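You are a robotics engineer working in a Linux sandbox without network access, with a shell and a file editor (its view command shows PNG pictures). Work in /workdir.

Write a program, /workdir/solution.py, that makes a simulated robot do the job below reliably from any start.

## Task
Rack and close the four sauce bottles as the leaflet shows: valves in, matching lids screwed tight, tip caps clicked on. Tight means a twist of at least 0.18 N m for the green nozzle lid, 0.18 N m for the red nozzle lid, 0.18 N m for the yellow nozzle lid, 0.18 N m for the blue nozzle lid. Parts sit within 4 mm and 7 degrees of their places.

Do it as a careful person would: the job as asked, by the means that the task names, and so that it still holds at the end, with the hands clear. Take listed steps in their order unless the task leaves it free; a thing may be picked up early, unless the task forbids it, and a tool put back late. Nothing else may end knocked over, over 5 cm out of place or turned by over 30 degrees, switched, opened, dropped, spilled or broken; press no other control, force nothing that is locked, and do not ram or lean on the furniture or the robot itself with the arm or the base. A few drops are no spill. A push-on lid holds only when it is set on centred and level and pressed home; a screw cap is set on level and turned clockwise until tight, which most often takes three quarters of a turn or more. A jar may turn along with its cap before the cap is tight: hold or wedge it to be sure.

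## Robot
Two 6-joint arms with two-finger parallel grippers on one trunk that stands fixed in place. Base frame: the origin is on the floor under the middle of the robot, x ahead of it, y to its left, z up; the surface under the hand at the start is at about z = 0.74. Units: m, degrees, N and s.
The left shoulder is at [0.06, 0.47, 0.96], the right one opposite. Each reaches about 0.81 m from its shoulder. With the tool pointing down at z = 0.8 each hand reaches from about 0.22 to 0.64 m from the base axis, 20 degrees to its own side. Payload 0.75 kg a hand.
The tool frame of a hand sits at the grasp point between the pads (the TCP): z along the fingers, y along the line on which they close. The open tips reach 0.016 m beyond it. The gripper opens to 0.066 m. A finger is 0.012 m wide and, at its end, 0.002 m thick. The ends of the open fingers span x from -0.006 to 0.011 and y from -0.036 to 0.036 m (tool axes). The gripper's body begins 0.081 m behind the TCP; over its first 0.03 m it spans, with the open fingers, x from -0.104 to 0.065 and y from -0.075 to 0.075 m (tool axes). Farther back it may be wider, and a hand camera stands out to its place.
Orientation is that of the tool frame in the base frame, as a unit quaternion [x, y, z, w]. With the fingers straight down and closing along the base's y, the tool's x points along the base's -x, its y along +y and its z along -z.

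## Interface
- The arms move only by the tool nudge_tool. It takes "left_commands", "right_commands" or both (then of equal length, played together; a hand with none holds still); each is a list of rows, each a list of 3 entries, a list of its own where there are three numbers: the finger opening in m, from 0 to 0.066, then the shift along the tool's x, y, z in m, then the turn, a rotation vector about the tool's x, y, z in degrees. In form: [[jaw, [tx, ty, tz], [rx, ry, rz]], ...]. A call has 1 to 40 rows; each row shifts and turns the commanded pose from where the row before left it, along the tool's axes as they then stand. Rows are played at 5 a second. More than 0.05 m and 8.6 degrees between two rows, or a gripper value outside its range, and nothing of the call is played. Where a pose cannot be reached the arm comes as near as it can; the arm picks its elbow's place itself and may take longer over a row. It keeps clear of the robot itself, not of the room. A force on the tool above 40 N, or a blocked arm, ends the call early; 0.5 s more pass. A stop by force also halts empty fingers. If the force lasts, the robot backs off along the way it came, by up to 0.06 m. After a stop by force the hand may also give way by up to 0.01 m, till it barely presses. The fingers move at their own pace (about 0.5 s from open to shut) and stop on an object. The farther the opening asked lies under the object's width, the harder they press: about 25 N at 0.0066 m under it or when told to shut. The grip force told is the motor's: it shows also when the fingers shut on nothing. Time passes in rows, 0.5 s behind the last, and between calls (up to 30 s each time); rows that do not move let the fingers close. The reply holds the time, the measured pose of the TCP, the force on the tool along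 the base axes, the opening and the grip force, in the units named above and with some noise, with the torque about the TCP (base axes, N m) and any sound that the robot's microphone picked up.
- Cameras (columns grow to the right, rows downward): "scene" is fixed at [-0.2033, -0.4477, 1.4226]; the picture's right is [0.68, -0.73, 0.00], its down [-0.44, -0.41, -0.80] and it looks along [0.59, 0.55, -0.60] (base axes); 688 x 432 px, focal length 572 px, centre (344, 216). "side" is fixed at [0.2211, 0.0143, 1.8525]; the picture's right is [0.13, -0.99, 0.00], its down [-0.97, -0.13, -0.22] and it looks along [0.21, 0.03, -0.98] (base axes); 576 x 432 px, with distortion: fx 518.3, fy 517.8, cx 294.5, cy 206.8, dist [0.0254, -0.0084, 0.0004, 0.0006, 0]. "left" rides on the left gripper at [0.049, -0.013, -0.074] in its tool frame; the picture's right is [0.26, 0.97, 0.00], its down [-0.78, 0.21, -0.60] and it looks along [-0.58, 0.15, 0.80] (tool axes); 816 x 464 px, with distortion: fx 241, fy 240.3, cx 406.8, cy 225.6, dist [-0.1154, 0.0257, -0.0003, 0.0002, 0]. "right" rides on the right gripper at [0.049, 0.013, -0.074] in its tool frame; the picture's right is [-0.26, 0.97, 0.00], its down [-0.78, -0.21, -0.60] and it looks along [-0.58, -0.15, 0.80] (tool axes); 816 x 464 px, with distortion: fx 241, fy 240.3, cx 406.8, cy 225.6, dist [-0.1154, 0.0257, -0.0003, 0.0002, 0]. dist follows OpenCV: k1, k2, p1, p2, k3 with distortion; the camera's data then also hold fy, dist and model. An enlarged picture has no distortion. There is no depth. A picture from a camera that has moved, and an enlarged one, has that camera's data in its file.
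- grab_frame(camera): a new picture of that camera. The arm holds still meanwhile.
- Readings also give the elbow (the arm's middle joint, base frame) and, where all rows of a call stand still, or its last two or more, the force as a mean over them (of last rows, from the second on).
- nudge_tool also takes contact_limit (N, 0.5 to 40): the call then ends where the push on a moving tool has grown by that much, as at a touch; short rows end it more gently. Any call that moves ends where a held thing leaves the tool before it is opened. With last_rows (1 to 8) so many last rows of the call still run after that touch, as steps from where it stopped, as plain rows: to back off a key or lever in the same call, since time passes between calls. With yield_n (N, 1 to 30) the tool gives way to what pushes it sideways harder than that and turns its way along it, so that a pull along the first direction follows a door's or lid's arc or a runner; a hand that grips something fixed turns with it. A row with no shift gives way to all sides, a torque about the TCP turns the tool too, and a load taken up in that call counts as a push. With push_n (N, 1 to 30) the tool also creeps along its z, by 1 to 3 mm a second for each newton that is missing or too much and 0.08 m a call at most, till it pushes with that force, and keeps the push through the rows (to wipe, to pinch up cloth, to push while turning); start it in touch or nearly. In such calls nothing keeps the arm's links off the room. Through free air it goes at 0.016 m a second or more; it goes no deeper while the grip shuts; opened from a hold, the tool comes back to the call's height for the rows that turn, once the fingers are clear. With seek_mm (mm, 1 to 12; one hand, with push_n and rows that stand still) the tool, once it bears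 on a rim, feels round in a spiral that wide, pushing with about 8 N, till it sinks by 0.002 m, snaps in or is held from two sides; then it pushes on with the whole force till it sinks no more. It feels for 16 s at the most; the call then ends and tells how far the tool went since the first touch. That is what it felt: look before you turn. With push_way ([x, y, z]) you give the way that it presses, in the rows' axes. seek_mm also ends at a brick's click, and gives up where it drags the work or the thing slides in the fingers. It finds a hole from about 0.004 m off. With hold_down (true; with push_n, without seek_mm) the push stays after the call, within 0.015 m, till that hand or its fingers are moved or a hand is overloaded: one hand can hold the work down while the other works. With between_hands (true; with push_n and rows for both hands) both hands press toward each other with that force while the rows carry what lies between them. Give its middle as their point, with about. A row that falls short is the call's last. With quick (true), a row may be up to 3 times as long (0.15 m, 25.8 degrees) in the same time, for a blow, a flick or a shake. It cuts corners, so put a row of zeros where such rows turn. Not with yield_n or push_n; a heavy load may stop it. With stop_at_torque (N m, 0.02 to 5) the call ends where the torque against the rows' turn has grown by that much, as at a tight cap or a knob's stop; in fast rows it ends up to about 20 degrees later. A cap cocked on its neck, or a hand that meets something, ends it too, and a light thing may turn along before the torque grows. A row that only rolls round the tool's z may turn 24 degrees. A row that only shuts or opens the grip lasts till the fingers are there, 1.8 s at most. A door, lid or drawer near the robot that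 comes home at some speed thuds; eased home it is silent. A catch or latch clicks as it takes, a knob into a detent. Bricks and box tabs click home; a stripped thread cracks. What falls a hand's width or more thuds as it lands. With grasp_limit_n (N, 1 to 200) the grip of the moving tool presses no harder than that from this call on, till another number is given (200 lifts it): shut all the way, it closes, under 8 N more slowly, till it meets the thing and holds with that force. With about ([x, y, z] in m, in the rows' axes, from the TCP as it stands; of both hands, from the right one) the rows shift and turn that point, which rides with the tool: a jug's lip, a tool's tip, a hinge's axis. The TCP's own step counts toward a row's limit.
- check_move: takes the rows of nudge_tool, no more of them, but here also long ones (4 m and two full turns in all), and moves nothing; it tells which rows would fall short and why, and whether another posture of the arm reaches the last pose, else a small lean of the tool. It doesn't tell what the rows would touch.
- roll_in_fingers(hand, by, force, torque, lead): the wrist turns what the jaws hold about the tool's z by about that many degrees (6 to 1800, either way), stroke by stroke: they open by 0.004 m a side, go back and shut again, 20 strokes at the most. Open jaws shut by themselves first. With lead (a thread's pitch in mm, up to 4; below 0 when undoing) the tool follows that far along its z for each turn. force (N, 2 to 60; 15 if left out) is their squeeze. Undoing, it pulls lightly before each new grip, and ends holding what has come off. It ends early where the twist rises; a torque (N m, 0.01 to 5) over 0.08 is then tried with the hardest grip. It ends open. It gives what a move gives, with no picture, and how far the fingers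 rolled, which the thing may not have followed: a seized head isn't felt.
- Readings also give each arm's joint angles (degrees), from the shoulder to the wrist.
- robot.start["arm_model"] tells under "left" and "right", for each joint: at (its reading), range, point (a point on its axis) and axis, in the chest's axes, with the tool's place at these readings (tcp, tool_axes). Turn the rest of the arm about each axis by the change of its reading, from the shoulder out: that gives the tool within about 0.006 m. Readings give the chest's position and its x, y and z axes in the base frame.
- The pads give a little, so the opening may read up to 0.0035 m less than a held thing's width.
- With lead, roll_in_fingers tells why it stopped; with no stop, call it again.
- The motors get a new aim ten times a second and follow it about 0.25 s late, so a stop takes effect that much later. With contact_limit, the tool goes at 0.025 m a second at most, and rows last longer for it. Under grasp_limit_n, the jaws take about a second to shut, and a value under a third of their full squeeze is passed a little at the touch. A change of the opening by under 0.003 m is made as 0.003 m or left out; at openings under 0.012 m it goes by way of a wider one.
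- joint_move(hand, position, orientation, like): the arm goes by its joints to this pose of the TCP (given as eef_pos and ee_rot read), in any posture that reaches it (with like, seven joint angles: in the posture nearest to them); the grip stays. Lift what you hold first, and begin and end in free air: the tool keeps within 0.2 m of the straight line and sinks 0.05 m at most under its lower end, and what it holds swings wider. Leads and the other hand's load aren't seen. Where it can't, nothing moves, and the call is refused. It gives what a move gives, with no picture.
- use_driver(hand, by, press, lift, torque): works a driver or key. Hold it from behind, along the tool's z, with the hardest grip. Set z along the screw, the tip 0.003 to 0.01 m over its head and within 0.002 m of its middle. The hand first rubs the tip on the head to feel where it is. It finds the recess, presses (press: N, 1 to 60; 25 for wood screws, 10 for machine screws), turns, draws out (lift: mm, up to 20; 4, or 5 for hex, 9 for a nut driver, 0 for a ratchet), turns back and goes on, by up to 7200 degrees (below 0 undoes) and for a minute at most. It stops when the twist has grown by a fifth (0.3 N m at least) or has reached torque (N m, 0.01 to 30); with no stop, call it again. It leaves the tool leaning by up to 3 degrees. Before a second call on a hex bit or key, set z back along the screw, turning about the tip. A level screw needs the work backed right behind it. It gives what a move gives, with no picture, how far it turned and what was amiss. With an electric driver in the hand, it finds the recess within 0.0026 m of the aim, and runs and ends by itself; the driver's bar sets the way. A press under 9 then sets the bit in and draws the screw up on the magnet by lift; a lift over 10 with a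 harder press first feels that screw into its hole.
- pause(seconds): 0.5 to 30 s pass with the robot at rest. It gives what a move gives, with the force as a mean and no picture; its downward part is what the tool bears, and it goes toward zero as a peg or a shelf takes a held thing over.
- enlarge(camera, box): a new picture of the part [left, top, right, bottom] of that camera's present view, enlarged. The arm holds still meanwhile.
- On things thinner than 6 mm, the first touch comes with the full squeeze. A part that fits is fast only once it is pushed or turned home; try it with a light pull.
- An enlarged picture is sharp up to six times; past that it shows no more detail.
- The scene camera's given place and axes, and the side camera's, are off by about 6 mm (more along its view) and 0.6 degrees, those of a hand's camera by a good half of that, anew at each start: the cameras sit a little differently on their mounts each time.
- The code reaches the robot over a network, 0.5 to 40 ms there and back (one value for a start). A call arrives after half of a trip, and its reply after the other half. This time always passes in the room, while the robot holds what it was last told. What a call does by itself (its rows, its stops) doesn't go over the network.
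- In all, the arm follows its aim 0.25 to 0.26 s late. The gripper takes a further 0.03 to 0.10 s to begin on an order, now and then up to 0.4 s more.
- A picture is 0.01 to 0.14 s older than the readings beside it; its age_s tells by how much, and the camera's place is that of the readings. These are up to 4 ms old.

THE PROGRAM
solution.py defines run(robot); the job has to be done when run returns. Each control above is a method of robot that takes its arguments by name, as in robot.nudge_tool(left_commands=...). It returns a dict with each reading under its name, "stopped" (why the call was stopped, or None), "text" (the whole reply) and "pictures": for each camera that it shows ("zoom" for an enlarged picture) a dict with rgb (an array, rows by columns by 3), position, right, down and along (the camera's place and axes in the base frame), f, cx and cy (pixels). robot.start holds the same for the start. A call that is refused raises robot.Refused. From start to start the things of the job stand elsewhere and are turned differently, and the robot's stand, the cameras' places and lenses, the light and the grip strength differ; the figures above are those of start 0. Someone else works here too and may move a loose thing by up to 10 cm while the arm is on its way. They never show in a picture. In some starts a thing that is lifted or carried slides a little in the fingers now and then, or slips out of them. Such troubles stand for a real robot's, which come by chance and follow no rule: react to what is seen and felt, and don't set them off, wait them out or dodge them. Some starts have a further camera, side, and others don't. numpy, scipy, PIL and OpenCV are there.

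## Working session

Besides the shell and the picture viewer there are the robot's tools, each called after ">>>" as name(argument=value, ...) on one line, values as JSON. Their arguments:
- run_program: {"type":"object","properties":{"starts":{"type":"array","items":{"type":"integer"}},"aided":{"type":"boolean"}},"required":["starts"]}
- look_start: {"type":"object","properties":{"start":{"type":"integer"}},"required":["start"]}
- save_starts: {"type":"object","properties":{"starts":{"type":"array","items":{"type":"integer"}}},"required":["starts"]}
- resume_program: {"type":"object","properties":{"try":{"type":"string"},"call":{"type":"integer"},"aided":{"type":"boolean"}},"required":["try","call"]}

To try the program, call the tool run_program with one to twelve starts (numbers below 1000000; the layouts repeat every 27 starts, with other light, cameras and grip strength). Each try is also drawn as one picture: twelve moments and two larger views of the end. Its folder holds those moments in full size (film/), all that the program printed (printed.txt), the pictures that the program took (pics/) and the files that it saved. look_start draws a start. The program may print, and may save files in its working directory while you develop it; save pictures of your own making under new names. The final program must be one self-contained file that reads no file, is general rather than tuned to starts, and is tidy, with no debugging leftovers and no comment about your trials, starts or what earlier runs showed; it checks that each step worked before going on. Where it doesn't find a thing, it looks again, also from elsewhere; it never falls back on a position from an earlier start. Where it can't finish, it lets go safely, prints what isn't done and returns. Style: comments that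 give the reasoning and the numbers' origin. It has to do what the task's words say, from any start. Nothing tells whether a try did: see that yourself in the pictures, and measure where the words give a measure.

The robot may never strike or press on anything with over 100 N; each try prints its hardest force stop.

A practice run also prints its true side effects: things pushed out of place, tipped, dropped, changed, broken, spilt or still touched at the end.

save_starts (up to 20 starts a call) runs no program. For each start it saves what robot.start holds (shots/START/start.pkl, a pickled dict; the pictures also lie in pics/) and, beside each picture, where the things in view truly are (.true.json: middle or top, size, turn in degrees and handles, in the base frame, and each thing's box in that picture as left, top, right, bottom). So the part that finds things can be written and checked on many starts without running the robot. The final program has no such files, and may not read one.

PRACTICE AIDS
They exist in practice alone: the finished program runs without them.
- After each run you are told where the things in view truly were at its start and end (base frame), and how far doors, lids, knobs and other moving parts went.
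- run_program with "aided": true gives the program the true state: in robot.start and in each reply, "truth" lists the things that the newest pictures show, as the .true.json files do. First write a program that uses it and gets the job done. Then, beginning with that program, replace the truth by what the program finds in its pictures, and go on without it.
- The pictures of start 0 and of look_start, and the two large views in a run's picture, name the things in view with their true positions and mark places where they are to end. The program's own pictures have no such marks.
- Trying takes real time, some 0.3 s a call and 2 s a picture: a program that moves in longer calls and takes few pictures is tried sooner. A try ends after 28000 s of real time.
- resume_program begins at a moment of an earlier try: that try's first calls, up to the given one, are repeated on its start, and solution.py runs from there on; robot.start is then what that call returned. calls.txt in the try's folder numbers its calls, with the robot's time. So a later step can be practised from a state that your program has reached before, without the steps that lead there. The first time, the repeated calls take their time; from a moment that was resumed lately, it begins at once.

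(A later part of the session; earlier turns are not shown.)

```bash
cd /workdir && sed -n 330,600p src/i_job.py
```

```text
            fit = self.look(arm, self.rack, 4 * MM, spread_of(self.rack, 4 * MM, 3 * MM, 0.4),
                            carry(post, POST.corners * [3, 2, 1.1]))
            if fit.share < SEEN:
                raise Trouble("the rack's posts are not seen where they were")
            holes[arm] = carry(arm.in_hand, (0, arm.side * POSTS[0], 0))
            pins[arm] = carry(fit.frame @ inv(self.rack.frame) @ seat, (0, arm.side * POSTS[0], 0))

        def bring(height):
            aims = {}
            for arm in self.arms:
                goal = holding(arm, seat)
                goal[:3, 3] += pins[arm] + UP * height - carry(goal, holes[arm])
                aims[arm] = arm.aims(spaced([arm.tool, goal], 0.01))
            play(aims)
            return max(carry(arm.tool, holes[arm])[2] - pins[arm][2] for arm in self.arms)

        # The pins stand 18.5 mm over the posts.
        for height in (0.026, 0.022, 0.022):
            bring(height)
        if bring(0.011) < 0.015 and bring(-0.003) < 0.003:
            return True
        bring(0.026)
        return False

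    def mount_plate(self):
        if self.plate in self.lost():
            raise Trouble("the plate is not to be seen")
        self.clear_behind()
        self.take_plate()
        origin, (lifted, before, _, seat) = self.plate.frame, self.plate_way()
        try:
            self.carry_plate(lifted)
            if not any(self.hang_plate(before, seat) for _ in range(4)):
                raise Trouble("the plate does not go onto the pins")
        except Trouble:
            for arm in self.arms:
                arm.anchor()
                arm.held = arm.held if holds(arm) else None
            if any(arm.held for arm in self.arms):
                self.bodies()
                self.carry_plate(raised(self.plate.frame, max(0, lifted[2, 3] - self.plate.place[2])), lifted, origin)
            self.release_plate()
            self.lose(self.plate)
            raise
        self.release_plate()
        for arm in self.arms:
            off = plate_end(arm, self.look_at_end(arm, seat, 4 * MM, 1)) - plate_end(arm, seat)
            if np.linalg.norm(off.mean(0)) > 7 * MM:
                self.lose(self.plate)
                raise Trouble("the plate does not lie on its posts")
        self.join_plate()

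    def join_plate(self):
        """On its posts the plate is one body with the rack, and is placed by whichever of the two is in sight."""
        seat = self.plate_seat()
        self.plate.frame, self.plate.on = seat, self.rack
        self.plate.bodies = BODIES["plate"] + [(shape, inv(seat) @ at) for shape, at in self.rack.placed()]
        self.things = [thing for thing in self.things if thing not in (self.rack, self.plate)] + [self.plate]

    # The round parts.

    def centre_stack(self, place):
        """A bottle has some play in the rack, and all that is on it goes along."""
        for thing in self.stack(place):
            thing.frame = level(*place[:2], thing.place[2])

    def find_seat(self, arm, carrier, seat, entry):
        """Where this arm sees the seat: straight under the mouth, since that is what the part must meet."""
        mouth, (x, y) = seat + UP * entry, (0.025, 0.025) if carrier.round else (0.06, 0.1)
        near = carry(carrier.frame, mouth + list(itertools.product((-x, x), (-y, y), (-0.05, 0))))
        for reach in (4 * MM, 8 * MM):
            fit = self.look(arm, carrier, reach, spread_of(carrier, reach, 3 * MM, 0.6), near)
            # A far end of the plate alone, with few edge points, would tell too little about the hole.
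            if fit.share > SEEN and (carrier.round or fit.count > 160):
                if carrier.round:
                    self.centre_stack(carry(fit.frame, mouth))
                return carry(fit.frame, mouth) - UP * entry
        if carrier.round and not fit.hidden:
            raise Trouble(f"the {carrier.name} is not seen where it was")
        # What is out of sight is taken to stand where it was last seen.
        return carry(carrier.frame, seat)

    def insert(self, arm, carrier, seat, yaw):
        """Offer the held part to its seat until it goes in, and lower it there; gives the seat's place."""
        part = arm.held
        how = HANDLING[part.kind]
        self.travel(arm, holding(arm, level(*carry(carrier.frame, seat) + UP * how.clear, yaw)))
        for offer in OFFERS:
            self.look_held(arm)
            place = self.find_seat(arm, carrier, seat, how.entry)
            mouth = level(*place + offer + UP * how.entry, yaw)
            ready = holding(arm, raised(mouth, 3.5 * MM))
            arm.move(ready, step=0.01)
            arm.settle(ready, arm.in_hand[:3, 3], 0.6 * MM)
            # An aim 6.5 mm past a rim presses on it with no more than about 7 N.
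            play({arm: arm.aims(spaced([arm.tool, holding(arm, raised(mouth, -6.5 * MM))], 0.005))})
            if foot(arm)[2] < mouth[2, 3] - 3.2 * MM:
                self.lower(arm, level(*foot(arm)[:2], place[2] + (part.kind == "cap") * 2 * MM, yaw))
                self.look_held(arm)
                if np.linalg.norm(foot(arm) - place) < 5 * MM and lean(arm.tool @ arm.in_hand) < 7:
                    return place
            arm.move(raised(arm.tool, place[2] + how.clear - foot(arm)[2]), step=0.015)
        raise Trouble(f"the {part.name} does not go onto the {carrier.name}")

    def set_on(self, part, move, carrier, seat):
        arm, goal = move.arm, self.fetch(part, move)
        arm.heard = ""
        place = self.insert(arm, carrier, seat, yaw_of(goal))
        self.unload(arm)
        part.on = carrier
        part.fast = part.kind == "cap" and self.click(arm)
        self.withdraw(arm)
        self.locate(arm, part, 4 * MM)
        off = part.place - place
        if not part.fast and (np.hypot(*off[:2]) > 4 * MM or abs(off[2]) > 4 * MM):
            part.on = None
            raise Trouble(f"the {part.name} is seen {off.round(4)} m off its seat")

    def bring(self, kind, colour, patient):
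        """Bring a part to its seat, by way of the table where no single grip will do. While it
        is patient, it leaves a part that is hemmed in until others have gone."""
        carrier, seat = self.carrier(kind, colour)
        place = carry(carrier.frame, seat)
        for _ in range(4):
            plans = [(part, *self.plan(part, place)) for part in self.loose()
                     if part.kind == kind and part.colour in (colour, "orange") and not part.angle]
            if not plans:
                raise Trouble(f"no {kind} for the {colour} slot is seen standing")
            part, room, move, direct = max(plans, key=lambda plan: min(plan[1], ENOUGH) + ENOUGH / 2 * plan[3]
                                           - 0.002 * np.linalg.norm(plan[0].place - place))
            if room < ENOUGH - 2 * MM and patient:
                return
            if room < LEAST:
                self.make_room(lambda but: self.plan(part, place, but)[0], [part.place, place])
                room, move, direct = self.plan(part, place)
                if room <= 0:
                    raise Trouble(f"no hand has room for the {part.name}")
            if direct:
                return self.set_on(part, move, carrier, seat)
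            self.relocate(part, move)

    def click(self, arm):
        """Press the cap in the fingers home, each time harder; tells whether it was heard to snap."""
        goal, push = raised(arm.tool, -1 * MM), 0
        for harder in (17, 24, 31):
            if "snap" not in arm.heard:
                play({arm: ramp(arm, goal, push, harder)}, still=2)
                push = harder
        play({arm: ramp(arm, arm.tool, push, 0)})
        return "snap" in arm.heard

    def press_cap(self, cap):
        takes = self.takes(cap)
        move = best_move(takes, takes)
        self.grasp(cap, move)
        move.arm.heard = ""
        cap.fast = self.click(move.arm)
        self.withdraw(move.arm)
        self.locate(move.arm, cap, 4 * MM)

    def swing(self, arm, grip, first, last, press=0.0, readings=1):
        """Turn the hand about a lid from one heading to another; gives the mean twist at so many headings on the way."""
        aims, twists = ramp(arm, grip(first), 2, press) if press else [], []
        for a, b in itertools.pairwise(np.linspace(first, last, readings + 1)):
            headings = np.linspace(a, b, int(abs(a - b) / (4.5 if readings > 1 else 6.5)) + 2)[1:]
            play({arm: aims + arm.aims([grip(heading) for heading in headings], -press * UP)}, still=0)
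            aims = []
            twists.append(arm.moment[2])
        return np.mean(twists)

    def stroke(self, arm, lid, grip, span, press, readings=1):
        """Take the lid by its cone with the fingertips on its top, press, turn, and let go; gives the twist."""
        self.follow(arm, lid)
        play({arm: arm.aims([raised(grip(span[0]), 2 * MM), grip(span[0])], -2 * UP)})
        arm.grip(0.0, still=2)
        if abs(arm.width - width_of(lid)) > 5 * MM:
            raise Trouble(f"the fingers shut to {arm.width} m on the {lid.name}'s cone")
        felt = self.swing(arm, grip, *span, press, readings)
        play({arm: ramp(arm, arm.tool, press, 1)}, still=0)
        arm.jaw = jaw_for(width_of(lid))
        play({arm: arm.aims([arm.tool])})
        return felt

    def screw(self, lid):
        """Run a lid down its thread in long light strokes, then turn it in short hard ones until it resists."""
        arm, tilt, long, short = self.strokes(lid)
        tight, heading = TABLE + BASE.height + TIGHT_AT, short.mean()

        def grip(heading):
            return grip_pose(lid.place + UP * cone_height(tilt), heading, tilt)

        def above(heading):
            return raised(grip(heading), 5 * MM)

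        self.park(self.other(arm))
        arm.jaw = jaw_for(width_of(lid))
        self.travel(arm, raised(grip(heading), 0.04))
        self.follow(arm, lid)
        arm.move(above(heading), step=0.015)
        # From where it is set on, a lid takes about 560 degrees.
        for _ in range(int(np.ceil(min(560, (lid.place[2] - tight) / PITCH * 360) / np.ptp(long)))):
            self.swing(arm, above, heading, long[0])
            self.stroke(arm, lid, grip, long, LIGHT_PRESS)
            heading = long[1]
        self.swing(arm, above, heading, short[0])
        idle, twists = self.swing(arm, above, *short, readings=3), []
        while len(twists) < 2 or np.mean(twists[-2:]) < TWIST:
            if len(twists) == 10:
                raise Trouble(f"the {lid.name} does not get tight")
            self.swing(arm, above, *short[::-1])
            twists.append(self.stroke(arm, lid, grip, short, HARD_PRESS + np.clip(len(twists) - 2, 0, 3), 3) - idle)
        self.rise(arm, 0.02)
        self.follow(arm, lid)
        if lid.place[2] > tight + 3 * MM:
            raise Trouble(f"the {lid.name} sticks {lid.place[2] - tight:.4f} m above its seat")
        lid.fast = True

    def follow(self, arm, lid):
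        self.locate(arm, lid, 4 * MM)
        self.centre_stack(lid.place)

    # The whole.

    def assemble(self, kind, colour, patient):
        """Do one step of the leaflet, after setting right whatever has got lost or has toppled."""
        self.seek(kind)
        for part in self.loose():
            if part.angle:
                try:
                    self.stand_up(part)
                except NoWay:
                    # One that cannot be got at now need not hold up the others.
                    if (part.kind, part.colour) == (kind, colour) or any(arm.held for arm in self.arms):
                        raise
        if kind == "plate":
            return self.plate.on or self.mount_plate()
        if self.seated(kind, colour) is None:
            self.bring(kind, colour, patient)
        part = self.seated(kind, colour)
        if part is not None and not self.is_done(kind, colour):
            self.screw(part) if kind == "lid" else self.press_cap(part)

    def work(self):
        self.survey()
        for (below, kind), patient, colour in itertools.product(itertools.pairwise((None, *KINDS)), (True, False, False), ORDER):
            for _ in range(3):
                if self.is_done(kind, colour) or below and not self.is_done(below, colour):
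                    break
                try:
                    self.assemble(kind, colour, patient)
                    for arm in self.arms:
                        arm.dislike[:] = 0
                    break
                except Trouble as trouble:
                    print(trouble)
                    self.recover()
        for arm in self.arms:
            self.park(arm)


def run(robot):
    job = Job(robot)
    try:
        job.work()
    except Trouble as trouble:
        print(trouble)
        job.recover()
    missing = ["plate"] * (job.plate.on is None) + [
        f"{colour} {kind}" for kind in KINDS[1:] for colour in COLOURS if not job.is_done(kind, colour)]
    print("Not done: " + ", ".join(missing) if missing else "All four bottles are racked and closed.")
```

```bash
cd /workdir && cat src/a_geom.py src/b_shapes.py
```

```text
import collections
import contextlib
import copy
import functools
import itertools

import cv2
import numpy as np
from scipy.sparse import csr_matrix
from scipy.sparse.csgraph import dijkstra
from scipy.spatial import ConvexHull, KDTree
from scipy.spatial.distance import cdist
from scipy.spatial.transform import Rotation

MM = 0.001
UP = np.array([0.0, 0.0, 1.0])
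TABLE = 0.74


# ---------------------------------------------------------------- rigid poses

def turn(vector):
    """Rotation matrix of a rotation vector in radians."""
    return cv2.Rodrigues(np.asarray(vector, float))[0]


def turn_vector(matrix):
    return Rotation.from_matrix(matrix).as_rotvec()


def pose(place=(0, 0, 0), axes=None):
    out = np.eye(4)
    out[:3, 3] = place
    if axes is not None:
        out[:3, :3] = axes
    return out


def level(x, y, z=TABLE, yaw=0.0):
    """Pose of an upright thing; yaw in radians."""
    return pose((x, y, z), turn((0, 0, yaw)))


def yaw_of(frame):
    """Radians by which a frame's y has been turned about the vertical."""
    return np.arctan2(-frame[0, 1], frame[1, 1])


def levelled(frame):
    return level(*frame[:3, 3], yaw_of(frame))


def raised(frame, height):
    return pose(UP * height) @ frame


def inv(frame):
    return pose(-frame[:3, :3].T @ frame[:3, 3], frame[:3, :3].T)


def carry(frame, points):
    return np.asarray(points, float) @ frame[:3, :3].T + frame[:3, 3]


def twist(delta):
    """Pose of a shift (first three numbers) and a rotation vector (last three)."""
    return pose(delta[:3], turn(delta[3:]))


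def untwist(frame):
    return np.r_[frame[:3, 3], turn_vector(frame[:3, :3])]


def around(points, reach):
    """The points, each moved by reach in all six directions."""
    return np.vstack([points + shift for shift in reach * np.r_[np.eye(3), -np.eye(3)]])


def unit(vector):
    return vector / (np.linalg.norm(vector, axis=-1, keepdims=True) + 1e-12)


def lean(frame):
    """Degrees between a frame's z and the vertical."""
    return np.degrees(np.arccos(np.clip(frame[2, 2], -1, 1)))


def tool_axes(heading, tilt):
    """Tool axes with level jaws, tilted from straight down toward the heading (degrees)."""
    a, t = np.radians([heading, tilt])
    z = np.array([np.sin(t) * np.cos(a), np.sin(t) * np.sin(a), -np.cos(t)])
    y = np.array([-np.sin(a), np.cos(a), 0.0])
    return np.column_stack([np.cross(y, z), y, z])


def tilt_of(tool):
    return np.degrees(np.arctan2(-tool[2, 0], -tool[2, 2]))


# --------------------------------------------------------------------- shapes
# Every shape gives, in its own frame: edges(eye), the points and tangents of its edges as
# seen from eye; hides(eye, points), which points it covers; distance(points), how far
# they are from it; and corners, which enclose it. A part's skin dots its outside.

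def line_edges(a, b, step):
    a, b = np.asarray(a, float), np.asarray(b, float)
    count = max(2, int(np.linalg.norm(b - a) / step))
    share = (np.arange(count)[:, None] + 0.5) / count
    return a + share * (b - a), np.tile(unit(b - a), (count, 1))


def ring_edges(centre, radius, step):
    angle = np.linspace(0, 2 * np.pi, max(12, int(2 * np.pi * radius / step)), endpoint=False)
    c, s = np.cos(angle), np.sin(angle)
    return np.add(centre, radius * np.c_[c, s, 0 * c]), np.c_[-s, c, 0 * c]


def loop_edges(corners, step):
    return [line_edges(a, b, step) for a, b in zip(corners, np.roll(corners, -1, axis=0))]


def join(edges):
    return np.vstack([e[0] for e in edges]), np.vstack([e[1] for e in edges])


class Round:
    """A body of revolution. profile: (radius, height) from the foot up;
    rings: the circles that show as edges; bore: one inside its mouth; all in mm."""

    def __init__(self, profile, rings, bore=None):
        self.bore = None if bore is None else np.array(bore) * MM
        self.profile = np.array(profile, float) * MM
        self.rings = np.array(rings, float) * MM
        self.radius = self.profile[:, 0].max()
        self.height = self.profile[-1, 1]
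        self.corners = self.circles(self.profile)
        heights = np.linspace(0, self.height, int(self.height / 0.02) + 2)
        self.skin = np.vstack([(0, 0, 0), self.circles([self.profile[self.profile[:, 0].argmax()]]),
                               self.circles(zip(np.interp(heights, *self.profile.T[::-1]), heights))])

    @staticmethod
    def circles(sections):
        return np.array([(r * np.cos(a), r * np.sin(a), z) for r, z in sections for a in np.arange(8) * np.pi / 4])

    def width(self, height):
        return 2 * np.interp(height, self.profile[:, 1], self.profile[:, 0])

    def resting(self, degrees):
        """Its pose on the ground at that angle from upright: its middle over the origin, its top toward x."""
        angle = np.radians(degrees)
        sine, cosine = np.sin(angle), np.cos(angle)
        return pose((-sine * self.height / 2, 0, (self.profile @ (sine, -cosine)).max()), turn((0, angle, 0)))

    def distance(self, points):
        flat = np.stack([np.hypot(points[:, 0], points[:, 1]), points[:, 2]], 1)
        starts, spans = self.profile[:-1], np.diff(self.profile, axis=0)
        offsets = flat[:, None] - starts
        share = np.clip((offsets * spans).sum(2) / (spans ** 2).sum(1), 0, 1)
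        wall = np.linalg.norm(offsets - share[..., None] * spans, axis=2).min(1)
        inside = flat[:, 0] < np.interp(flat[:, 1], self.profile[:, 1], self.profile[:, 0])
        return np.where(inside, np.maximum(np.maximum(flat[:, 1] - self.height, -flat[:, 1]), -wall), wall)

    def edges(self, eye, step):
        found = [ring_edges((0, 0, z), r, step) for r, z in self.rings]
        far, bearing = np.hypot(eye[0], eye[1]), np.arctan2(eye[1], eye[0])
        for (r0, z0), (r1, z1) in zip(self.profile, self.profile[1:]):
            if z1 - z0 < 1.5 * MM:
                continue
            # The outline of a cone lies where its normal is square to the line of sight.
            cosine = (r0 + (r1 - r0) / (z1 - z0) * (eye[2] - z0)) / max(far, 1e-9)
            if abs(cosine) < 1:
                for angle in (bearing - np.arccos(cosine), bearing + np.arccos(cosine)):
                    c, s = np.cos(angle), np.sin(angle)
                    found.append(line_edges((r0 * c, r0 * s, z0), (r1 * c, r1 * s, z1), step))
        points, tangents = join(found)
        seen = ~self.hides(eye, points, -0.08 * MM)
        found = [(points[seen], tangents[seen])]
        if self.bore is not None and eye[2] > self.height:
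            points, tangents = ring_edges((0, 0, self.bore[1]), self.bore[0], step)
            mouth = points + (eye - points) * (self.height - self.bore[1]) / (eye[2] - self.bore[1])
            seen = np.hypot(mouth[:, 0], mouth[:, 1]) < self.bore[0] + 1 * MM
            found.append((points[seen], tangents[seen]))
        return join(found)

    def hides(self, eye, points, margin):
        ray = eye - points
        rise = np.where(np.abs(ray[:, 2]) < 1e-9, 1e-9, ray[:, 2])
        hidden = np.zeros(len(points), bool)
        for (r0, z0), (r1, z1) in zip(self.profile, self.profile[1:]):
            if z1 - z0 < 0.2 * MM:
                continue
            ends = (np.array([[z0 - margin], [z1 + margin]]) - points[:, 2]) / rise
            first, last = np.maximum(ends.min(0), 0), np.minimum(ends.max(0), 1)
            slope = (r1 - r0) / (z1 - z0)
            radius, growth = r0 + margin + slope * (points[:, 2] - z0), slope * rise
            # Squared distance from the axis less squared radius is a parabola along the ray.
            a = (ray[:, :2] ** 2).sum(1) - growth ** 2
            b = (points[:, :2] * ray[:, :2]).sum(1) - radius * growth
            c = (points[:, :2] ** 2).sum(1) - radius ** 2
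            for t in (first, last, np.clip(-b / np.where(a > 1e-12, a, 1e-12), first, last)):
                hidden |= (first < last) & (a * t * t + 2 * b * t + c < 0)
        return hidden


class Slab:
    """A flat part: an outline (counter-clockwise), round holes (x, y, radius)
    and printed rectangles (x0, x1, y0, y1) on its top, all in mm."""

    def __init__(self, outline, height, holes=(), prints=(), walls=True):
        self.outline = np.array(outline, float) * MM
        self.height = height * MM
        self.holes = np.array(holes, float).reshape(-1, 3) * MM
        self.prints = np.array(prints, float).reshape(-1, 4) * MM
        self.walls = walls
        self.corners = np.array([(x, y, z) for x, y in self.outline for z in (0, self.height)])
        self.skin = np.vstack([self.corners, join(loop_edges(self.corners[::2], 0.015))[0]])
        # Each outline here is a union of rectangles that straddle the line y = 0.
        spans = [(half, self.outline[np.abs(self.outline[:, 1]) >= half, 0])
                 for half in np.unique(np.abs(self.outline[:, 1]))]
        self.boxes = [(np.array([xs.min(), -half, 0]), np.array([xs.max(), half, self.height])) for half, xs in spans]

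    def distance(self, points):
        beyond = [np.maximum(low - points, points - high) for low, high in self.boxes]
        return np.min([np.linalg.norm(np.maximum(b, 0), axis=1) + np.minimum(b.max(1), 0) for b in beyond], axis=0)

    def edges(self, eye, step):
        found = []
        for z in (self.height, 0.0) if self.walls else (self.height,):
            found += loop_edges(np.c_[self.outline, np.full(len(self.outline), z)], step)
            found += [ring_edges((x, y, z), r, step) for x, y, r in self.holes]
        for x0, x1, y0, y1 in self.prints:
            corners = np.c_[[x0, x1, x1, x0], [y0, y0, y1, y1], np.full(4, self.height)]
            found += loop_edges(corners, step)
        points, tangents = join(found)
        seen = ~self.hides(eye, points, -0.1 * MM)
        return points[seen], tangents[seen]

    def covers(self, xy, margin):
        inside = np.zeros(len(xy), bool)
        for low, high in self.boxes:
            inside |= ((xy > low[:2] - margin) & (xy < high[:2] + margin)).all(1)
        for x, y, r in self.holes:
            inside &= np.hypot(xy[:, 0] - x, xy[:, 1] - y) > r - margin
        return inside

    def hides(self, eye, points, margin):
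        ray = eye - points
        rise = np.where(np.abs(ray[:, 2]) < 1e-9, 1e-9, ray[:, 2])
        hidden = np.zeros(len(points), bool)
        for z in np.array([0.02, 0.25, 0.5, 0.75, 0.98]) * self.height:
            t = (z - points[:, 2]) / rise
            hidden |= (t > 0) & (t < 1) & self.covers(points[:, :2] + t[:, None] * ray[:, :2], margin)
        return hidden


class Block:
    """A convex body given by its corners, with the lines (two ends each) that show as edges; in mm."""

    def __init__(self, corners, lines=()):
        self.corners = np.array(corners, float) * MM
        self.planes = np.unique(ConvexHull(self.corners).equations.round(7), axis=0)
        self.lines = np.array(lines, float) * MM

    def distance(self, points):
        return (points @ self.planes[:, :3].T + self.planes[:, 3]).max(1)

    def edges(self, eye, step):
        return join([line_edges(a, b, step) for a, b in self.lines])

    def hides(self, eye, points, margin):
        depth = points @ self.planes[:, :3].T + self.planes[:, 3] - margin
        rate = (eye - points) @ self.planes[:, :3].T
        t = -depth / np.where(np.abs(rate) < 1e-12, 1e-12, rate)
        enter = np.where(rate < 0, t, 0).max(1)
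        leave = np.where(rate >= 0, t, 1).min(1)
        return np.maximum(enter, 0) < np.minimum(leave, 1)


# The parts' sizes in mm, measured in enlarged pictures from several sides.
BOTTLE = Round([(27.5, 0), (27.5, 106.1), (21, 117.4), (21, 133.3), (20.1, 134)],
               [(27.5, 0), (27.5, 91.9), (27.5, 106.1), (21, 117.4), (21, 133.3), (18.5, 134)], bore=(17, 132.5))
VALVE = Round([(16, 0), (16.5, 8.9), (20.6, 8.9), (20.6, 10.9), (7, 10.9), (7, 20.9), (6, 21.9)],
              [(16, 0), (20.6, 8.9), (20.6, 10.9), (7, 10.9), (7, 20.9), (6, 21.9)])
LID = Round([(25.3, 0), (25.3, 16.8), (24.6, 17.8), (13.45, 17.8), (11.1, 27.4), (4, 41.9), (4, 51), (2.6, 52.9)],
            [(25.3, 0), (25.3, 16.8), (24.6, 17.8), (13.45, 17.8), (4, 41.9), (2.6, 52.9)])
CAP = Round([(7.95, 0), (7.95, 10.1), (7.1, 18.3), (6.3, 19)], [(7.95, 0), (7.1, 18.3)])
POST = Round([(7.9, 0), (7.9, 42.5), (4.45, 42.5), (4.45, 57.2), (2.5, 61)], [(7.9, 0), (7.9, 42.5)])

# The rack's frame: on the table midway between the posts, y along them, x away from the robot.
SLOTS = np.array([108, 36, -36, -108]) * MM
POSTS = np.array([162, -162]) * MM
BASE = Slab([(-61.6, -177.5), (41.3, -177.5), (41.3, 177.5), (-61.6, 177.5)], 9,
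            prints=[(-59.3, -40.7, y - 33, y + 33) for y in SLOTS / MM], walls=False)
PLATE = Slab([(-35.9, -144), (-14.9, -144), (-14.9, -178), (14.9, -178), (14.9, -144), (35.9, -144),
              (35.9, 144), (14.9, 144), (14.9, 178), (-14.9, 178), (-14.9, 144), (-35.9, 144)], 10,
             holes=[(0, y, 28.45) for y in SLOTS / MM] + [(0, y, 5.2) for y in POSTS / MM])

# The leaflet: an A3 card that leans back by 30 degrees on a prop, from the middle of its foot.
CARD = [(0, 210, 0), (0, -210, 0), (148.5, -210, 257), (148.5, 210, 257)]
LEAFLET = Block(CARD + [(180, 210, 0), (180, -210, 0)], [(CARD[k - 1], CARD[k]) for k in range(4)])


def finger(side, sections):
    """A piece of a shut finger from its sections (z, least x, most x, least y, most y) in the tool's frame."""
    return side, Block([(x, side * y, z) for z, x0, x1, y0, y1 in sections for x in (x0, x1) for y in (y0, y1)])


# What the fingers hide from the hand's camera: a blade and a thick root each.
FINGERS = [finger(side, sections) for side in (1, -1) for sections in (
    [(16, -1.3, 8.7, 0, 2.3), (-40, -23, 19, 6, 25)], [(-36, -24, 21, 5, 29), (-50, -30, 27, 6, 31), (-80, -30, 27, 6, 31)])]

# The fingers' outline against the table, wide open: the tip's edge, the far inner and the near outer edge.
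FINGER_LINES = [[(x, side * (33 + y), z) for x, y, z in ends] for side in (1, -1) for ends in (
    [(-0.94, 0, 16), (8.65, 0, 16)], [(-0.94, 0, 16), (-10.15, 2.57, -10)], [(8.65, 2.59, 16), (13.99, 13.92, -10)])]


class Wires:
    """Lines (two ends each, in mm) that hide nothing."""

    def __init__(self, lines):
        self.lines = np.array(lines, float) * MM
        self.corners = self.lines.reshape(-1, 3)

    edges = Block.edges


BODIES = {kind: [(shape, pose())] for kind, shape in dict(
    bottle=BOTTLE, valve=VALVE, lid=LID, cap=CAP, plate=PLATE, leaflet=LEAFLET, fingers=Wires(FINGER_LINES)).items()}
BODIES["rack"] = [(BASE, pose())] + [(POST, pose((0, y, BASE.height))) for y in POSTS]


class Thing:
    """A rigid thing, the pose at which it is believed to be, the thing that
    it has been set on, and whether it has been screwed or clicked fast there."""

    def __init__(self, kind, frame, colour=None, angle=0):
        self.kind, self.colour = kind, colour
        self.on, self.fast = None, False
        self.shape = BODIES[kind][0][0]
        self.round = isinstance(self.shape, Round)
        self.lay(frame, angle)

    def lay(self, frame, angle=0):
        """A toppled part keeps a level frame on the table, in which it rests at that angle from upright."""
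        self.frame, self.angle = frame, angle
        self.bodies = [(self.shape, self.shape.resting(angle))] if angle else BODIES[self.kind]

    @property
    def name(self):
        return self.kind if self.colour in (None, "orange") else f"{self.colour} {self.kind}"

    @property
    def place(self):
        return self.frame[:3, 3]

    def at(self, frame, angle=0):
        """A stand-in for the thing at another pose."""
        return Thing(self.kind, frame, self.colour, angle)

    def placed(self):
        return [(shape, self.frame @ at) for shape, at in self.bodies]

    def corners(self):
        return np.vstack([carry(at, shape.corners) for shape, at in self.placed()])


def bodies_of(things, but=()):
    return [body for thing in things if thing not in but for body in thing.placed()]
```

```bash
cd /workdir && cat src/c_vision.py src/f_scene.py
```

```text
# --------------------------------------------------------------------- vision

COLOURS = ("green", "red", "yellow", "blue")
# Middle and half width of each colour's hue in degrees, after grey balance.
HUES = {"green": (130, 35), "red": (357, 13), "yellow": (45, 10), "blue": (226, 18), "orange": (25, 10)}


class View:
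    """A picture, its lens, and where its camera is believed to be (eye)."""

    def __init__(self, picture, eye=None, gains=None):
        self.rgb = np.asarray(picture["rgb"])[:, :, :3].astype(np.float32)
        self.size = np.array(self.rgb.shape[1::-1])
        self.focal = np.array([picture["f"], picture.get("fy", picture["f"])], float)
        # The given centre counts from the picture's corner, arrays from the first pixel's middle.
        self.centre = np.array([picture["cx"], picture["cy"]], float) - 0.5
        self.dist = np.array(picture["dist"], float) if picture.get("dist") is not None else np.zeros(5)
        self.told = pose(picture["position"], Rotation.from_matrix(np.column_stack(
            [picture["right"], picture["down"], picture["along"]])).as_matrix())
        self.eye = self.told if eye is None else eye
        self.gains = np.ones(3, np.float32) if gains is None else gains
        self.smooth = cv2.GaussianBlur(self.rgb, (0, 0), 0.8)
        self.blockers = []

    def pixels(self, local):
        """Pixels of points in the camera's frame; far outside the picture for those behind it."""
        xy = local[:, :2] / np.maximum(local[:, 2:], 1e-3)
        r2 = (xy ** 2).sum(1, keepdims=True)
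        k1, k2, p1, p2, k3 = self.dist
        x, y, r = xy[:, :1], xy[:, 1:], np.minimum(r2, 6.0)
        bent = xy * (1 + r * (k1 + r * (k2 + r * k3))) + (r2 < 6) * np.hstack(
            [2 * p1 * x * y + p2 * (r + 2 * x * x), p1 * (r + 2 * y * y) + 2 * p2 * x * y])
        return np.where(local[:, 2:] > 1e-3, bent * self.focal + self.centre, -1e5)

    def project(self, points):
        return self.pixels(carry(inv(self.eye), np.atleast_2d(points)))

    def rays(self, uv):
        """Unit lines of sight through pixels, in the camera's frame."""
        lens = np.array([[self.focal[0], 0, self.centre[0]], [0, self.focal[1], self.centre[1]], [0, 0, 1]])
        xy = cv2.undistortPointsIter(np.array(uv, float).reshape(-1, 1, 2), lens, self.dist, None, None,
                                     (cv2.TERM_CRITERIA_COUNT, 30, 0))[:, 0]
        return unit(np.c_[xy, np.ones(len(xy))])

    def at_height(self, uv, z):
        rays = self.rays(uv) @ self.eye[:3, :3].T
        return self.eye[:3, 3] + rays * (z - self.eye[2, 3]) / np.minimum(rays[:, 2:], -1e-3)

    def inside(self, uv, border=3):
        return ((uv > border) & (uv < self.size - 1 - border)).all(1)

    def sample(self, image, uv):
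        grid = uv.astype(np.float32).reshape(len(uv), -1, 2)
        return cv2.remap(image, grid[..., 0], grid[..., 1], cv2.INTER_LINEAR, borderMode=cv2.BORDER_REPLICATE)

    def balance(self, points):
        """Set the gains that make the bare table, seen at most of these points, grey."""
        uv = self.project(points)
        uv = uv[self.inside(uv)]
        if len(uv) > 30:
            seen = self.sample(self.smooth, uv)[:, 0]
            bright = seen[seen.sum(1) >= np.percentile(seen.sum(1), 45)] + 1
            tint = np.median(bright / bright.mean(1, keepdims=True), axis=0)
            self.gains = (1 / tint).astype(np.float32)

    def hsv(self):
        return cv2.cvtColor(self.smooth * self.gains / 255, cv2.COLOR_RGB2HSV)

    def mask(self, colour):
        """1 where the picture has that colour, else 0."""
        middle, width = HUES[colour]
        hue, saturation, value = cv2.split(self.hsv)
        off = (hue - middle + 180) % 360 - 180
        # Where bright light clips the red, orange looks yellow and yellow looks greenish.
        beyond = 25 * (self.smooth[..., 0] > 245) if colour in ("orange", "yellow") else 0
        return ((-width < off) & (off < width + beyond) & (saturation > 0.33)
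                & (saturation * value > 0.05)).astype(np.float32)


def in_sight(view, points, blockers, margin):
    """Which points lie in the picture, behind none of the blockers ((shape, pose), grown by margin)."""
    eye = view.eye[:3, 3]
    seen = view.inside(view.project(points))
    rays = unit(points - eye)
    for shape, at in blockers:
        middle = (shape.corners.min(0) + shape.corners.max(0)) / 2
        radius = np.linalg.norm(shape.corners - middle, axis=1).max() + abs(margin)
        near = seen & (np.linalg.norm(np.cross(rays, carry(at, middle) - eye), axis=1) < radius)
        if near.any():
            back = inv(at)
            seen[near] = ~shape.hides(carry(back, eye), carry(back, points[near]), margin)
    return seen


def visible_edges(view, frame, bodies, blockers, spacing):
    """Edge points and tangents of bodies ((shape, pose) in frame) that the view can show."""
    placed = [(shape, frame @ at) for shape, at in bodies]
    found = []
    for index, (shape, at) in enumerate(placed):
        local = carry(inv(at), view.eye[:3, 3])
        distance = max(0.05, np.linalg.norm(local - shape.corners.mean(0)))
        step = spacing * min(distance, 0.25 * distance + 0.75 * abs(local[2]) + 0.03) / view.focal[0]
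        points, tangents = shape.edges(local, max(step, 0.25 * MM))
        points, tangents = carry(at, points), tangents @ at[:3, :3].T
        keep = in_sight(view, points, placed[:index] + placed[index + 1:], -0.3 * MM)
        keep[keep] = in_sight(view, points[keep], list(blockers) + view.blockers, 0.8 * MM)
        found.append((points[keep], tangents[keep]))
    points, tangents = join(found)
    return carry(inv(frame), points), tangents @ frame[:3, :3]


def edge_normals(view, frame, points, tangents):
    uv = view.project(carry(frame, points))
    along = unit(view.project(carry(frame, points + 1e-4 * tangents)) - uv)
    return uv, along, along[:, ::-1] * [1, -1]


def edge_candidates(view, uv, along, across, reach):
    """Offsets and strengths of the colour edges within reach pixels across each point."""
    offsets = np.arange(-reach - 2, reach + 3.0)
    line = uv[:, None] + offsets[None, :, None] * across[:, None]
    colour = sum(view.sample(view.smooth, line + k * along[:, None]) for k in (-1.5, 0, 1.5)) / 3
    # The square root evens out the contrast of bright and of dim pictures.
    slope = np.linalg.norm(colour[:, 2:] - colour[:, :-2], axis=2) / np.sqrt(colour.mean(2)[:, 1:-1] + 30)
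    left, middle, right = slope[:, :-2], slope[:, 1:-1], slope[:, 2:]
    peak = (middle >= left) & (middle > right)
    where = offsets[2:-2] + 0.5 * (left - right) / np.minimum(left - 2 * middle + right, -1e-6) * peak
    noise = max(0.12, 1.5 * np.median(slope))
    return where, peak * np.clip((middle - noise) / (middle + 3 * noise), 0, 1)


class Fit:
    """A fitted pose, the share of the edge points that were met, and their number. The picture
    alone would pull it further by the step that solves: information @ step = pull."""

    def __init__(self, frame, share=0.0, count=0, information=None, pull=None):
        self.frame, self.share, self.count, self.information, self.pull = frame, share, count, information, pull
        self.hidden = information is None


def refine(view, frame, bodies, spread, blockers=(), reach=6, prior=None):
    """Fit the pose of a rigid group of bodies to the picture's edges. spread: how far it
    may lie from the prior pose, along and about its own axes (m, radians)."""
    prior = frame if prior is None else prior
    stiffness = np.diag(1 / np.square(spread))
    fit = Fit(frame)
    for width in (reach / 2, max(reach / 4, 1), 1.0):
        points, tangents = visible_edges(view, frame, bodies, blockers, 3)
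        if len(points) < 12:
            return Fit(frame)
        keep = np.linspace(0, len(points) - 1, min(len(points), 900)).astype(int)
        points, tangents = points[keep], tangents[keep]
        uv, along, across = edge_normals(view, frame, points, tangents)
        where, strength = edge_candidates(view, uv, along, across, int(2 * width + 2))

        def shift(at):
            return ((view.project(carry(at, points)) - uv) * across).sum(1)

        slopes = np.column_stack([shift(frame @ twist(1e-5 * axis)) / 1e-5 for axis in np.eye(6)])
        for sigma in np.linspace(width, max(0.6, width / 2), 6):
            # Each point is drawn to its candidates by their strength and nearness, or to none.
            gaps = where - shift(frame)[:, None]
            pull = strength * np.exp(-0.5 * (gaps / sigma) ** 2)
            total = pull.sum(1) + 1e-9
            # Neighbouring points share their errors, so about 60 count as independent.
            weight = total / (total + 0.1) / sigma ** 2 * min(1, 60 / len(points)) * 4
            normal = slopes.T @ (weight[:, None] * slopes) + stiffness
            force = slopes.T @ (weight * (pull * gaps).sum(1) / total) - stiffness @ untwist(inv(prior) @ frame)
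            frame = frame @ twist(np.linalg.solve(normal, force))
        met = ((np.abs(where - shift(frame)[:, None]) < 1.3) & (strength > 0.1)).any(1)
        fit = Fit(frame, met.mean(), int(met.sum()), normal - stiffness, stiffness @ untwist(inv(prior) @ frame))
    return fit


def search(view, frame, bodies, blockers, reach, depth=0.0, colour=None):
    """The pose at which the bodies' edges best meet edges of the same direction (and colour). It is shifted
    by up to reach across the line of sight and depth along it; with no depth, along the table."""
    points, tangents = visible_edges(view, frame, bodies, blockers, 6)
    if len(points) < 10:
        return frame
    keep = np.linspace(0, len(points) - 1, min(len(points), 160)).astype(int)
    across = edge_normals(view, frame, points[keep], tangents[keep])[2]
    points = carry(frame, points[keep])
    sight = points.mean(0) - view.eye[:3, 3]
    distance = np.linalg.norm(sight)
    grain = max(1.0, reach * view.focal[0] / distance / 14)
    side = unit(np.cross(sight, view.eye[:3, 1]))
    step = grain * distance / view.focal[0]
    deeper = 2 * step * distance / np.ptp(points, axis=0).max()
    grid = np.arange(-int(reach / step), int(reach / step) + 1) * step
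    depths = np.arange(-int(depth / deeper + 0.5), int(depth / deeper + 0.5) + 1) * deeper
    axes = [side, np.cross(unit(sight), side), unit(sight)] if depth else np.eye(3)
    moves = np.array(list(itertools.product(grid, grid, depths))) @ axes
    uv = view.project((points[None] + moves[:, None]).reshape(-1, 3))
    uv = (uv.reshape(len(moves), -1, 2) + 0.5) / grain - 0.5

    def shrunk(image):
        return cv2.resize(image, None, fx=1 / grain, fy=1 / grain, interpolation=cv2.INTER_AREA)

    xx, xy, yy = (view.sample(t, uv) for t in edge_tensor(shrunk(view.smooth)))
    u, v = across.T
    energy = np.maximum(xx * u * u + 2 * xy * u * v + yy * v * v, 0)
    clear = np.maximum(np.sqrt(energy) - np.sqrt(np.maximum(xx + yy - energy, 0)), 0)
    clear = clear / (clear + 0.6)
    if colour:
        clear *= 0.3 + 0.7 * view.sample(cv2.dilate(shrunk(view.mask(colour)), np.ones((3, 3))), uv)
    score = np.where(((uv > 0) & (uv < view.size / grain - 1)).all(2), clear, 0.15).mean(1)
    score -= 0.03 * (np.linalg.norm(moves, axis=1) / max(reach, depth)) ** 2
    return pose(moves[score.argmax()]) @ frame


def edge_tensor(image):
    """Products of the colour slopes along the columns and rows, summed over the colours."""
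    image = cv2.sqrt(image + 30)
    gx, gy = cv2.Sobel(image, -1, 1, 0, scale=0.25), cv2.Sobel(image, -1, 0, 1, scale=0.25)
    return [cv2.transform(product, np.ones((1, 3))) for product in (gx * gx, gx * gy, gy * gy)]


def blobs(view, colour, least=4):
    """Middle (pixels) and area of each patch of that colour; lettering on labels is closed over."""
    mask = cv2.morphologyEx(view.mask(colour).astype(np.uint8), cv2.MORPH_CLOSE, np.ones((3, 3)))
    found = []
    for contour in cv2.findContours(mask, cv2.RETR_EXTERNAL, cv2.CHAIN_APPROX_NONE)[0]:
        moments = cv2.moments(cv2.convexHull(contour))
        if moments["m00"] >= least:
            found.append((moments["m10"] / moments["m00"], moments["m01"] / moments["m00"], moments["m00"]))
    return np.array(found).reshape(-1, 3)


# ------------------------------------------------------ finding and calibrating

# How far an arm's errors may go: joint offsets, sag per N m, shift and turn of its foot.
ARM_SPREAD = np.r_[np.radians([1, 1.5, 1.5, 3, 3, 3, 0.01, 0.2, 0.3, 0.7, 1, 0.01]), [6 * MM] * 3, np.radians([0.5] * 3)]
# What that error model leaves unexplained of a camera's place and aim.
EYE_SPREAD = np.r_[[0.5 * MM] * 3, np.radians([0.1] * 3)]
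# Hue and saturation of the sauces through the bottles' walls: mint, red wine jus, mustard, aioli.
SAUCES = np.array([(92, 0.44), (2, 0.42), (40, 0.72), (40, 0.18)])
# Points of the table that are mostly bare, for the grey balance.
BARE = np.array([(x, y, TABLE) for x in np.arange(0.25, 0.65, 0.015) for y in np.arange(-0.3, 0.4, 0.015)])


def lever(point, pivot):
    """How a shift and turn of the pivot shifts and turns the point."""
    out = np.eye(6)
    out[:3, 3:] = np.cross(np.eye(3), point - pivot).T
    return out


def spread_of(thing, across, upward, degrees):
    """How far a thing may be off along and about its own axes. A round one shows
    no yaw on its end, and may have rolled round by 10 degrees on its side."""
    yaw = degrees if not thing.round else 10 if thing.angle % 180 else 0.005
    return np.r_[across, across, upward, np.radians([degrees, degrees, yaw])]


def racks_by_labels(view):
    """Poses of the rack at which at least three of its four labels are seen in their row."""
    spots = [blobs(view, colour, 12) for colour in COLOURS]
    spots = [view.at_height(s[:, :2], TABLE + BASE.height) if len(s) else np.full((1, 3), 9.0) for s in spots]
    found = []
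    for i, j in itertools.combinations(range(4), 2):
        for a, b in itertools.product(spots[i], spots[j]):
            way = (a - b) / (SLOTS[i] - SLOTS[j])
            scale = np.linalg.norm(way)
            if 0.75 < scale < 1.35 and way[1] > 0.9 * scale:
                row = a + np.outer(SLOTS - SLOTS[i], way)
                misses = np.array([np.linalg.norm(s - p, axis=1).min() for s, p in zip(spots, row)])
                if (misses < 0.012).sum() >= 3:
                    # A row that seems too long is nearer to the camera than the table was thought to be.
                    middle = view.eye[:3, 3] + (row.mean(0) - view.eye[:3, 3]) / scale
                    frame = level(*middle, np.arctan2(-way[0], way[1])) @ pose((-BASE.prints[0, :2].mean(), 0, -BASE.height))
                    found.append((np.minimum(misses, 0.012).sum(), frame))
    return [frame for _, frame in sorted(found, key=lambda entry: entry[0])]


def fit_thing(view, thing, blockers, reach, spread, frame=None):
    """Search for a thing within reach of its believed pose, then fit it to the edges."""
    frame = thing.frame if frame is None else frame
    colour = None if thing.kind == "bottle" else thing.colour
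    found = search(view, frame, thing.bodies, blockers, reach, reach, colour) if reach else frame
    fit = refine(view, found, thing.bodies, spread, blockers, reach=8, prior=frame)
    return refine(view, fit.frame, thing.bodies, spread, blockers, reach=3, prior=frame)


def match(view, guess, blockers, reach):
    """Fit a guess at how a part rests, which may be off by reach along the table; gives how well it does."""
    guess.frame = search(view, guess.frame, guess.bodies, blockers, reach, 0, None if guess.kind == "bottle" else guess.colour)
    fit = fit_thing(view, guess, blockers, 0, spread_of(guess, 5 * MM, 1.5 * MM, 0.5))
    guess.frame = levelled(fit.frame)
    return fit.share


def evidence(views, thing, blockers):
    """The share of a thing's edges that the three views which see it best do show."""
    counts = [len(visible_edges(view, thing.frame, thing.bodies, blockers, 3)[0]) for view in views]
    fits = [fit_thing(views[k], thing, blockers, 3 * MM, spread_of(thing, 2 * MM, 2 * MM, 0.5)) for k in np.argsort(counts)[-3:]]
    return float(np.mean([fit.share for fit in fits if fit.count] or [0]))


def fit_mount(arm, views):
    """Where the camera sits on the hand, from the open fingers' outline. In the mean of
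    several pictures the fingers stay sharp and all behind them is blurred."""
    view = copy.copy(views[0])
    view.smooth = np.mean([v.smooth for v in views], axis=0)
    view.eye, view.blockers = arm.told_mounts[0], []
    bodies, spread = BODIES["fingers"], [4 * MM] * 3 + [0.003] * 3
    found = search(view, pose(), bodies, (), 0.008, 0.014)
    fit = refine(view, refine(view, found, bodies, spread).frame, bodies, spread, reach=3, prior=found)
    if fit.share < 0.6:
        raise Trouble(f"the {arm.hand} camera does not show its fingers plainly")
    arm.mount = inv(fit.frame) @ view.eye


def adjust(arms, sightings):
    """Fit the arms' errors and the upright things' places and yaws to all sightings,
    each a view, a thing, and its fit in that camera's frame."""
    things = list(dict.fromkeys(sighting[1] for sighting in sightings))
    views = list(dict.fromkeys(sighting[0] for sighting in sightings))
    first = 18 * len(arms)
    stiffness = np.r_[np.tile(ARM_SPREAD ** -2.0, len(arms)), np.full(3 * len(things), 1.0)]
    for doubt in (1e4, 100, 20, 12, 12):
        normal = np.diag(stiffness)
        force = -stiffness * np.r_[np.ravel([arm.error for arm in arms]), np.zeros(3 * len(things))]
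        by_view = {}
        for view in views:
            arm = view.arm
            arm.place_view(view)
            _, points, hinges = arm.chain.links(view.joints + arm.error[:6])
            joints = np.hstack([np.cross(hinges, view.eye[:3, 3] - points), hinges]).T
            by_view[view] = np.hstack(
                [joints, joints * arm.chain.weight(view.joints), lever(view.eye[:3, 3], arm.chain.shoulder)])
        for view, thing, fit in sightings:
            at = view.eye @ fit.frame
            axes, eye = np.kron(np.eye(2), at[:3, :3]), lever(at[:3, 3], view.eye[:3, 3])
            information = axes @ fit.information @ axes.T
            soften = np.linalg.inv(np.eye(6) + information @ (eye * EYE_SPREAD ** 2) @ eye.T)
            step = np.r_[thing.place - at[:3, 3], turn_vector(thing.frame[:3, :3] @ at[:3, :3].T)]
            step[5] *= not thing.round
            information, pull = soften @ information, soften @ (axes @ fit.pull - information @ step)
            # A sighting that disagrees with the rest counts for less.
            trust = 1 / (1 + pull @ np.linalg.solve(information + np.diag(np.repeat([1e4, 100], 3)), pull) / doubt)
            slopes = np.zeros((6, len(force)))
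            own, its = 18 * arms.index(view.arm), first + 3 * things.index(thing)
            slopes[:, own:own + 18] = -eye @ by_view[view]
            slopes[[0, 1, 5], [its, its + 1, its + 2]] = 1, 1, not thing.round
            normal += trust * slopes.T @ information @ slopes
            force += trust * slopes.T @ pull
        step = np.linalg.solve(normal, force)
        for arm, change in zip(arms, step[:first].reshape(-1, 18)):
            arm.error = arm.error + change
        for thing, (x, y, yaw) in zip(things, step[first:].reshape(-1, 3)):
            thing.frame = pose(thing.place + (x, y, 0), turn(UP * yaw) @ thing.frame[:3, :3])
    for view in views:
        view.arm.place_view(view)


class Chart:
    """A grid over the table on which several views vote for where a thing stands."""

    def __init__(self, views, middle, half, cell=2.5 * MM):
        self.views, self.cell = views, cell
        self.xs, self.ys = (np.arange(m - h, m + h, cell) for m, h in zip(middle, half))

    def layer(self, view, height, blockers, floor=0.0):
        """The grid's pixels at that height over the table, and a weight for each: none where the line
        of sight meets a blocker above the floor, most where it is seen from near and from above."""
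        points = np.stack(np.meshgrid(self.xs, self.ys, [TABLE + height], indexing="ij"), -1).reshape(-1, 3)
        uv = view.project(points)
        coarse = np.stack(np.meshgrid(*(np.arange(2.5, n, 6) for n in view.size)), -1)
        free = in_sight(view, view.at_height(coarse, TABLE + floor), view.blockers + blockers, 2 * MM)
        free = view.sample(free.reshape(coarse.shape[:2]).astype(np.float32), (uv.reshape(len(self.xs), -1, 2) - 2.5) / 6)
        weight = (view.eye[2, 3] - TABLE - height) ** 2 / ((points - view.eye[:3, 3]) ** 2).sum(1) ** 2 * view.inside(uv)
        return uv.reshape(len(self.xs), -1, 2), (weight.reshape(free.shape) * (free > 0.9)).astype(np.float32)

    def band(self, inner, outer):
        """A kernel over the ring between two radii, and each of its cells' offsets."""
        offsets = np.mgrid[[slice(-int(outer / self.cell) - 1, int(outer / self.cell) + 2)] * 2] * self.cell
        radius = np.hypot(*offsets)
        kernel = np.clip(np.minimum(radius - inner, outer - radius) / self.cell + 0.5, 0, 1)
        return (kernel / kernel.sum()).astype(np.float32), offsets / (radius + 1e-9)

    def rings(self, height, radius, blockers):
        """How plainly a level circle at that height shows around each cell."""
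        kernel, (u, v) = self.band(radius - 2.5 * MM, radius + 2.5 * MM)
        votes = weights = 0
        for view in self.views:
            uv, weight = self.layer(view, height, blockers, max(height - 0.01, 0))
            yy, xy, xx = edge_tensor(view.sample(view.smooth, uv))
            # An edge counts by the cosine of twice its angle with the circle, so clutter cancels.
            scale = weight / (xx + yy + 0.5)
            votes += (cv2.filter2D((xx - yy) * scale, -1, kernel * (u * u - v * v))
                      + cv2.filter2D(2 * xy * scale, -1, kernel * 2 * u * v))
            weights += cv2.filter2D(weight, -1, kernel)
        return votes / (weights + 3)

    def discs(self, colours, radius, blockers, height=9 * MM, penalty=1.5):
        """For each colour, its share of a disc of that radius about each cell, less a penalty for its share around it."""
        layers = [(view, *self.layer(view, height, blockers)) for view in self.views]
        inside, around = self.band(-1, 0.75 * radius)[0], self.band(radius + 6 * MM, radius + 13 * MM)[0]
        weights = sum(weight for _, _, weight in layers)
        scores = {}
        for colour in colours:
            votes = sum(view.sample(view.mask(colour), uv) * weight for view, uv, weight in layers)
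            share = [cv2.filter2D(votes, -1, k) / (cv2.filter2D(weights, -1, k) + 1.5) for k in (inside, around)]
            scores[colour] = share[0] - penalty * share[1]
        return scores

    def peaks(self, score, count, apart_by):
        """The highest peaks: score and place."""
        score, found = score.copy(), []
        for _ in range(count):
            i, j = np.unravel_index(score.argmax(), score.shape)
            found.append((float(score[i, j]), np.array([self.xs[i], self.ys[j], TABLE])))
            score[np.hypot(self.xs[:, None] - self.xs[i], self.ys - self.ys[j]) < apart_by] = -1
        return found


def find_plate(chart, blockers):
    """Score and pose of the best row of four rings the size of the plate's holes."""
    rings = chart.rings(PLATE.height, PLATE.holes[0, 2], blockers)
    best = []
    for yaw in np.radians(np.arange(-30, 31, 1.5)):
        shifts = np.outer(SLOTS / chart.cell, [np.cos(yaw), -np.sin(yaw)])
        row = np.mean([cv2.warpAffine(rings, np.c_[np.eye(2), shift], rings.shape[::-1]) for shift in shifts], axis=0)
        score, place = chart.peaks(row, 1, 0)[0]
        best.append((score, level(*place, yaw)))
    return max(best, key=lambda entry: entry[0])


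def find_leaflet(views, rack):
    """The pose behind the rack at which the card's outline is brighter inside than outside."""
    outline = join([line_edges(a, b, 0.04) for a, b in LEAFLET.lines])[0]
    middle = np.mean(CARD, axis=0) * MM
    best = np.array([0.15, 0, 0])
    for steps, count, band in (((0.011, 0.013, 0.04), 9, 0.07), ((0.003, 0.003, 0.012), 5, 0.025)):
        grid = best + np.array(list(itertools.product(range(-count, count + 1), repeat=3))) * steps
        points = np.vstack([middle + (outline - middle) * scale for scale in (1 - band, 1 + band)])
        turns = Rotation.from_rotvec(grid[:, 2:] * UP).as_matrix()
        points = carry(rack.frame, (points @ turns.transpose(0, 2, 1) + (grid * [1, 1, 0])[:, None]).reshape(-1, 3))
        total = 0
        for view in views:
            uv = view.project(points)
            # The dilation wipes out the print; the black fingers and all else that is dark tell nothing.
            bright = np.log(cv2.dilate(view.smooth.min(2), np.ones((3, 3))) + 10)
            seen = view.sample(bright, uv.reshape(len(grid), -1, 2))
            valid = view.inside(uv).reshape(seen.shape) & (seen > np.percentile(bright, 98) - 1.1)
            inner, outer = np.split(seen, 2, axis=1)
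            total += (np.clip(inner - outer, -0.2, 0.2) * np.logical_and(*np.split(valid, 2, axis=1))).sum(1)
        best = grid[total.argmax()]
    return rack.frame @ level(best[0], best[1], 0, best[2])


def sauce_misses(views, bottle, blockers):
    """How far the tint of a bottle's body is from that of each sauce."""
    seen = [np.zeros((1, 3))]
    for view in views:
        toward = np.arctan2(*(view.eye[:3, 3] - bottle.place)[1::-1])
        points = np.array([(0.028 * np.cos(toward + a), 0.028 * np.sin(toward + a), z)
                           for a in np.linspace(-0.9, 0.9, 7) for z in np.arange(0.015, 0.085, 0.01)]) + bottle.place
        uv = view.project(points)[in_sight(view, points, view.blockers + blockers, 2 * MM)]
        if len(uv):
            seen.append(view.sample(view.hsv, uv)[:, 0])
    hue, saturation, _ = np.vstack(seen).T
    tint = saturation * np.exp(1j * np.radians(hue))
    return np.abs(np.median(tint.real) + 1j * np.median(tint.imag) - SAUCES[:, 1] * np.exp(1j * np.radians(SAUCES[:, 0])))
```

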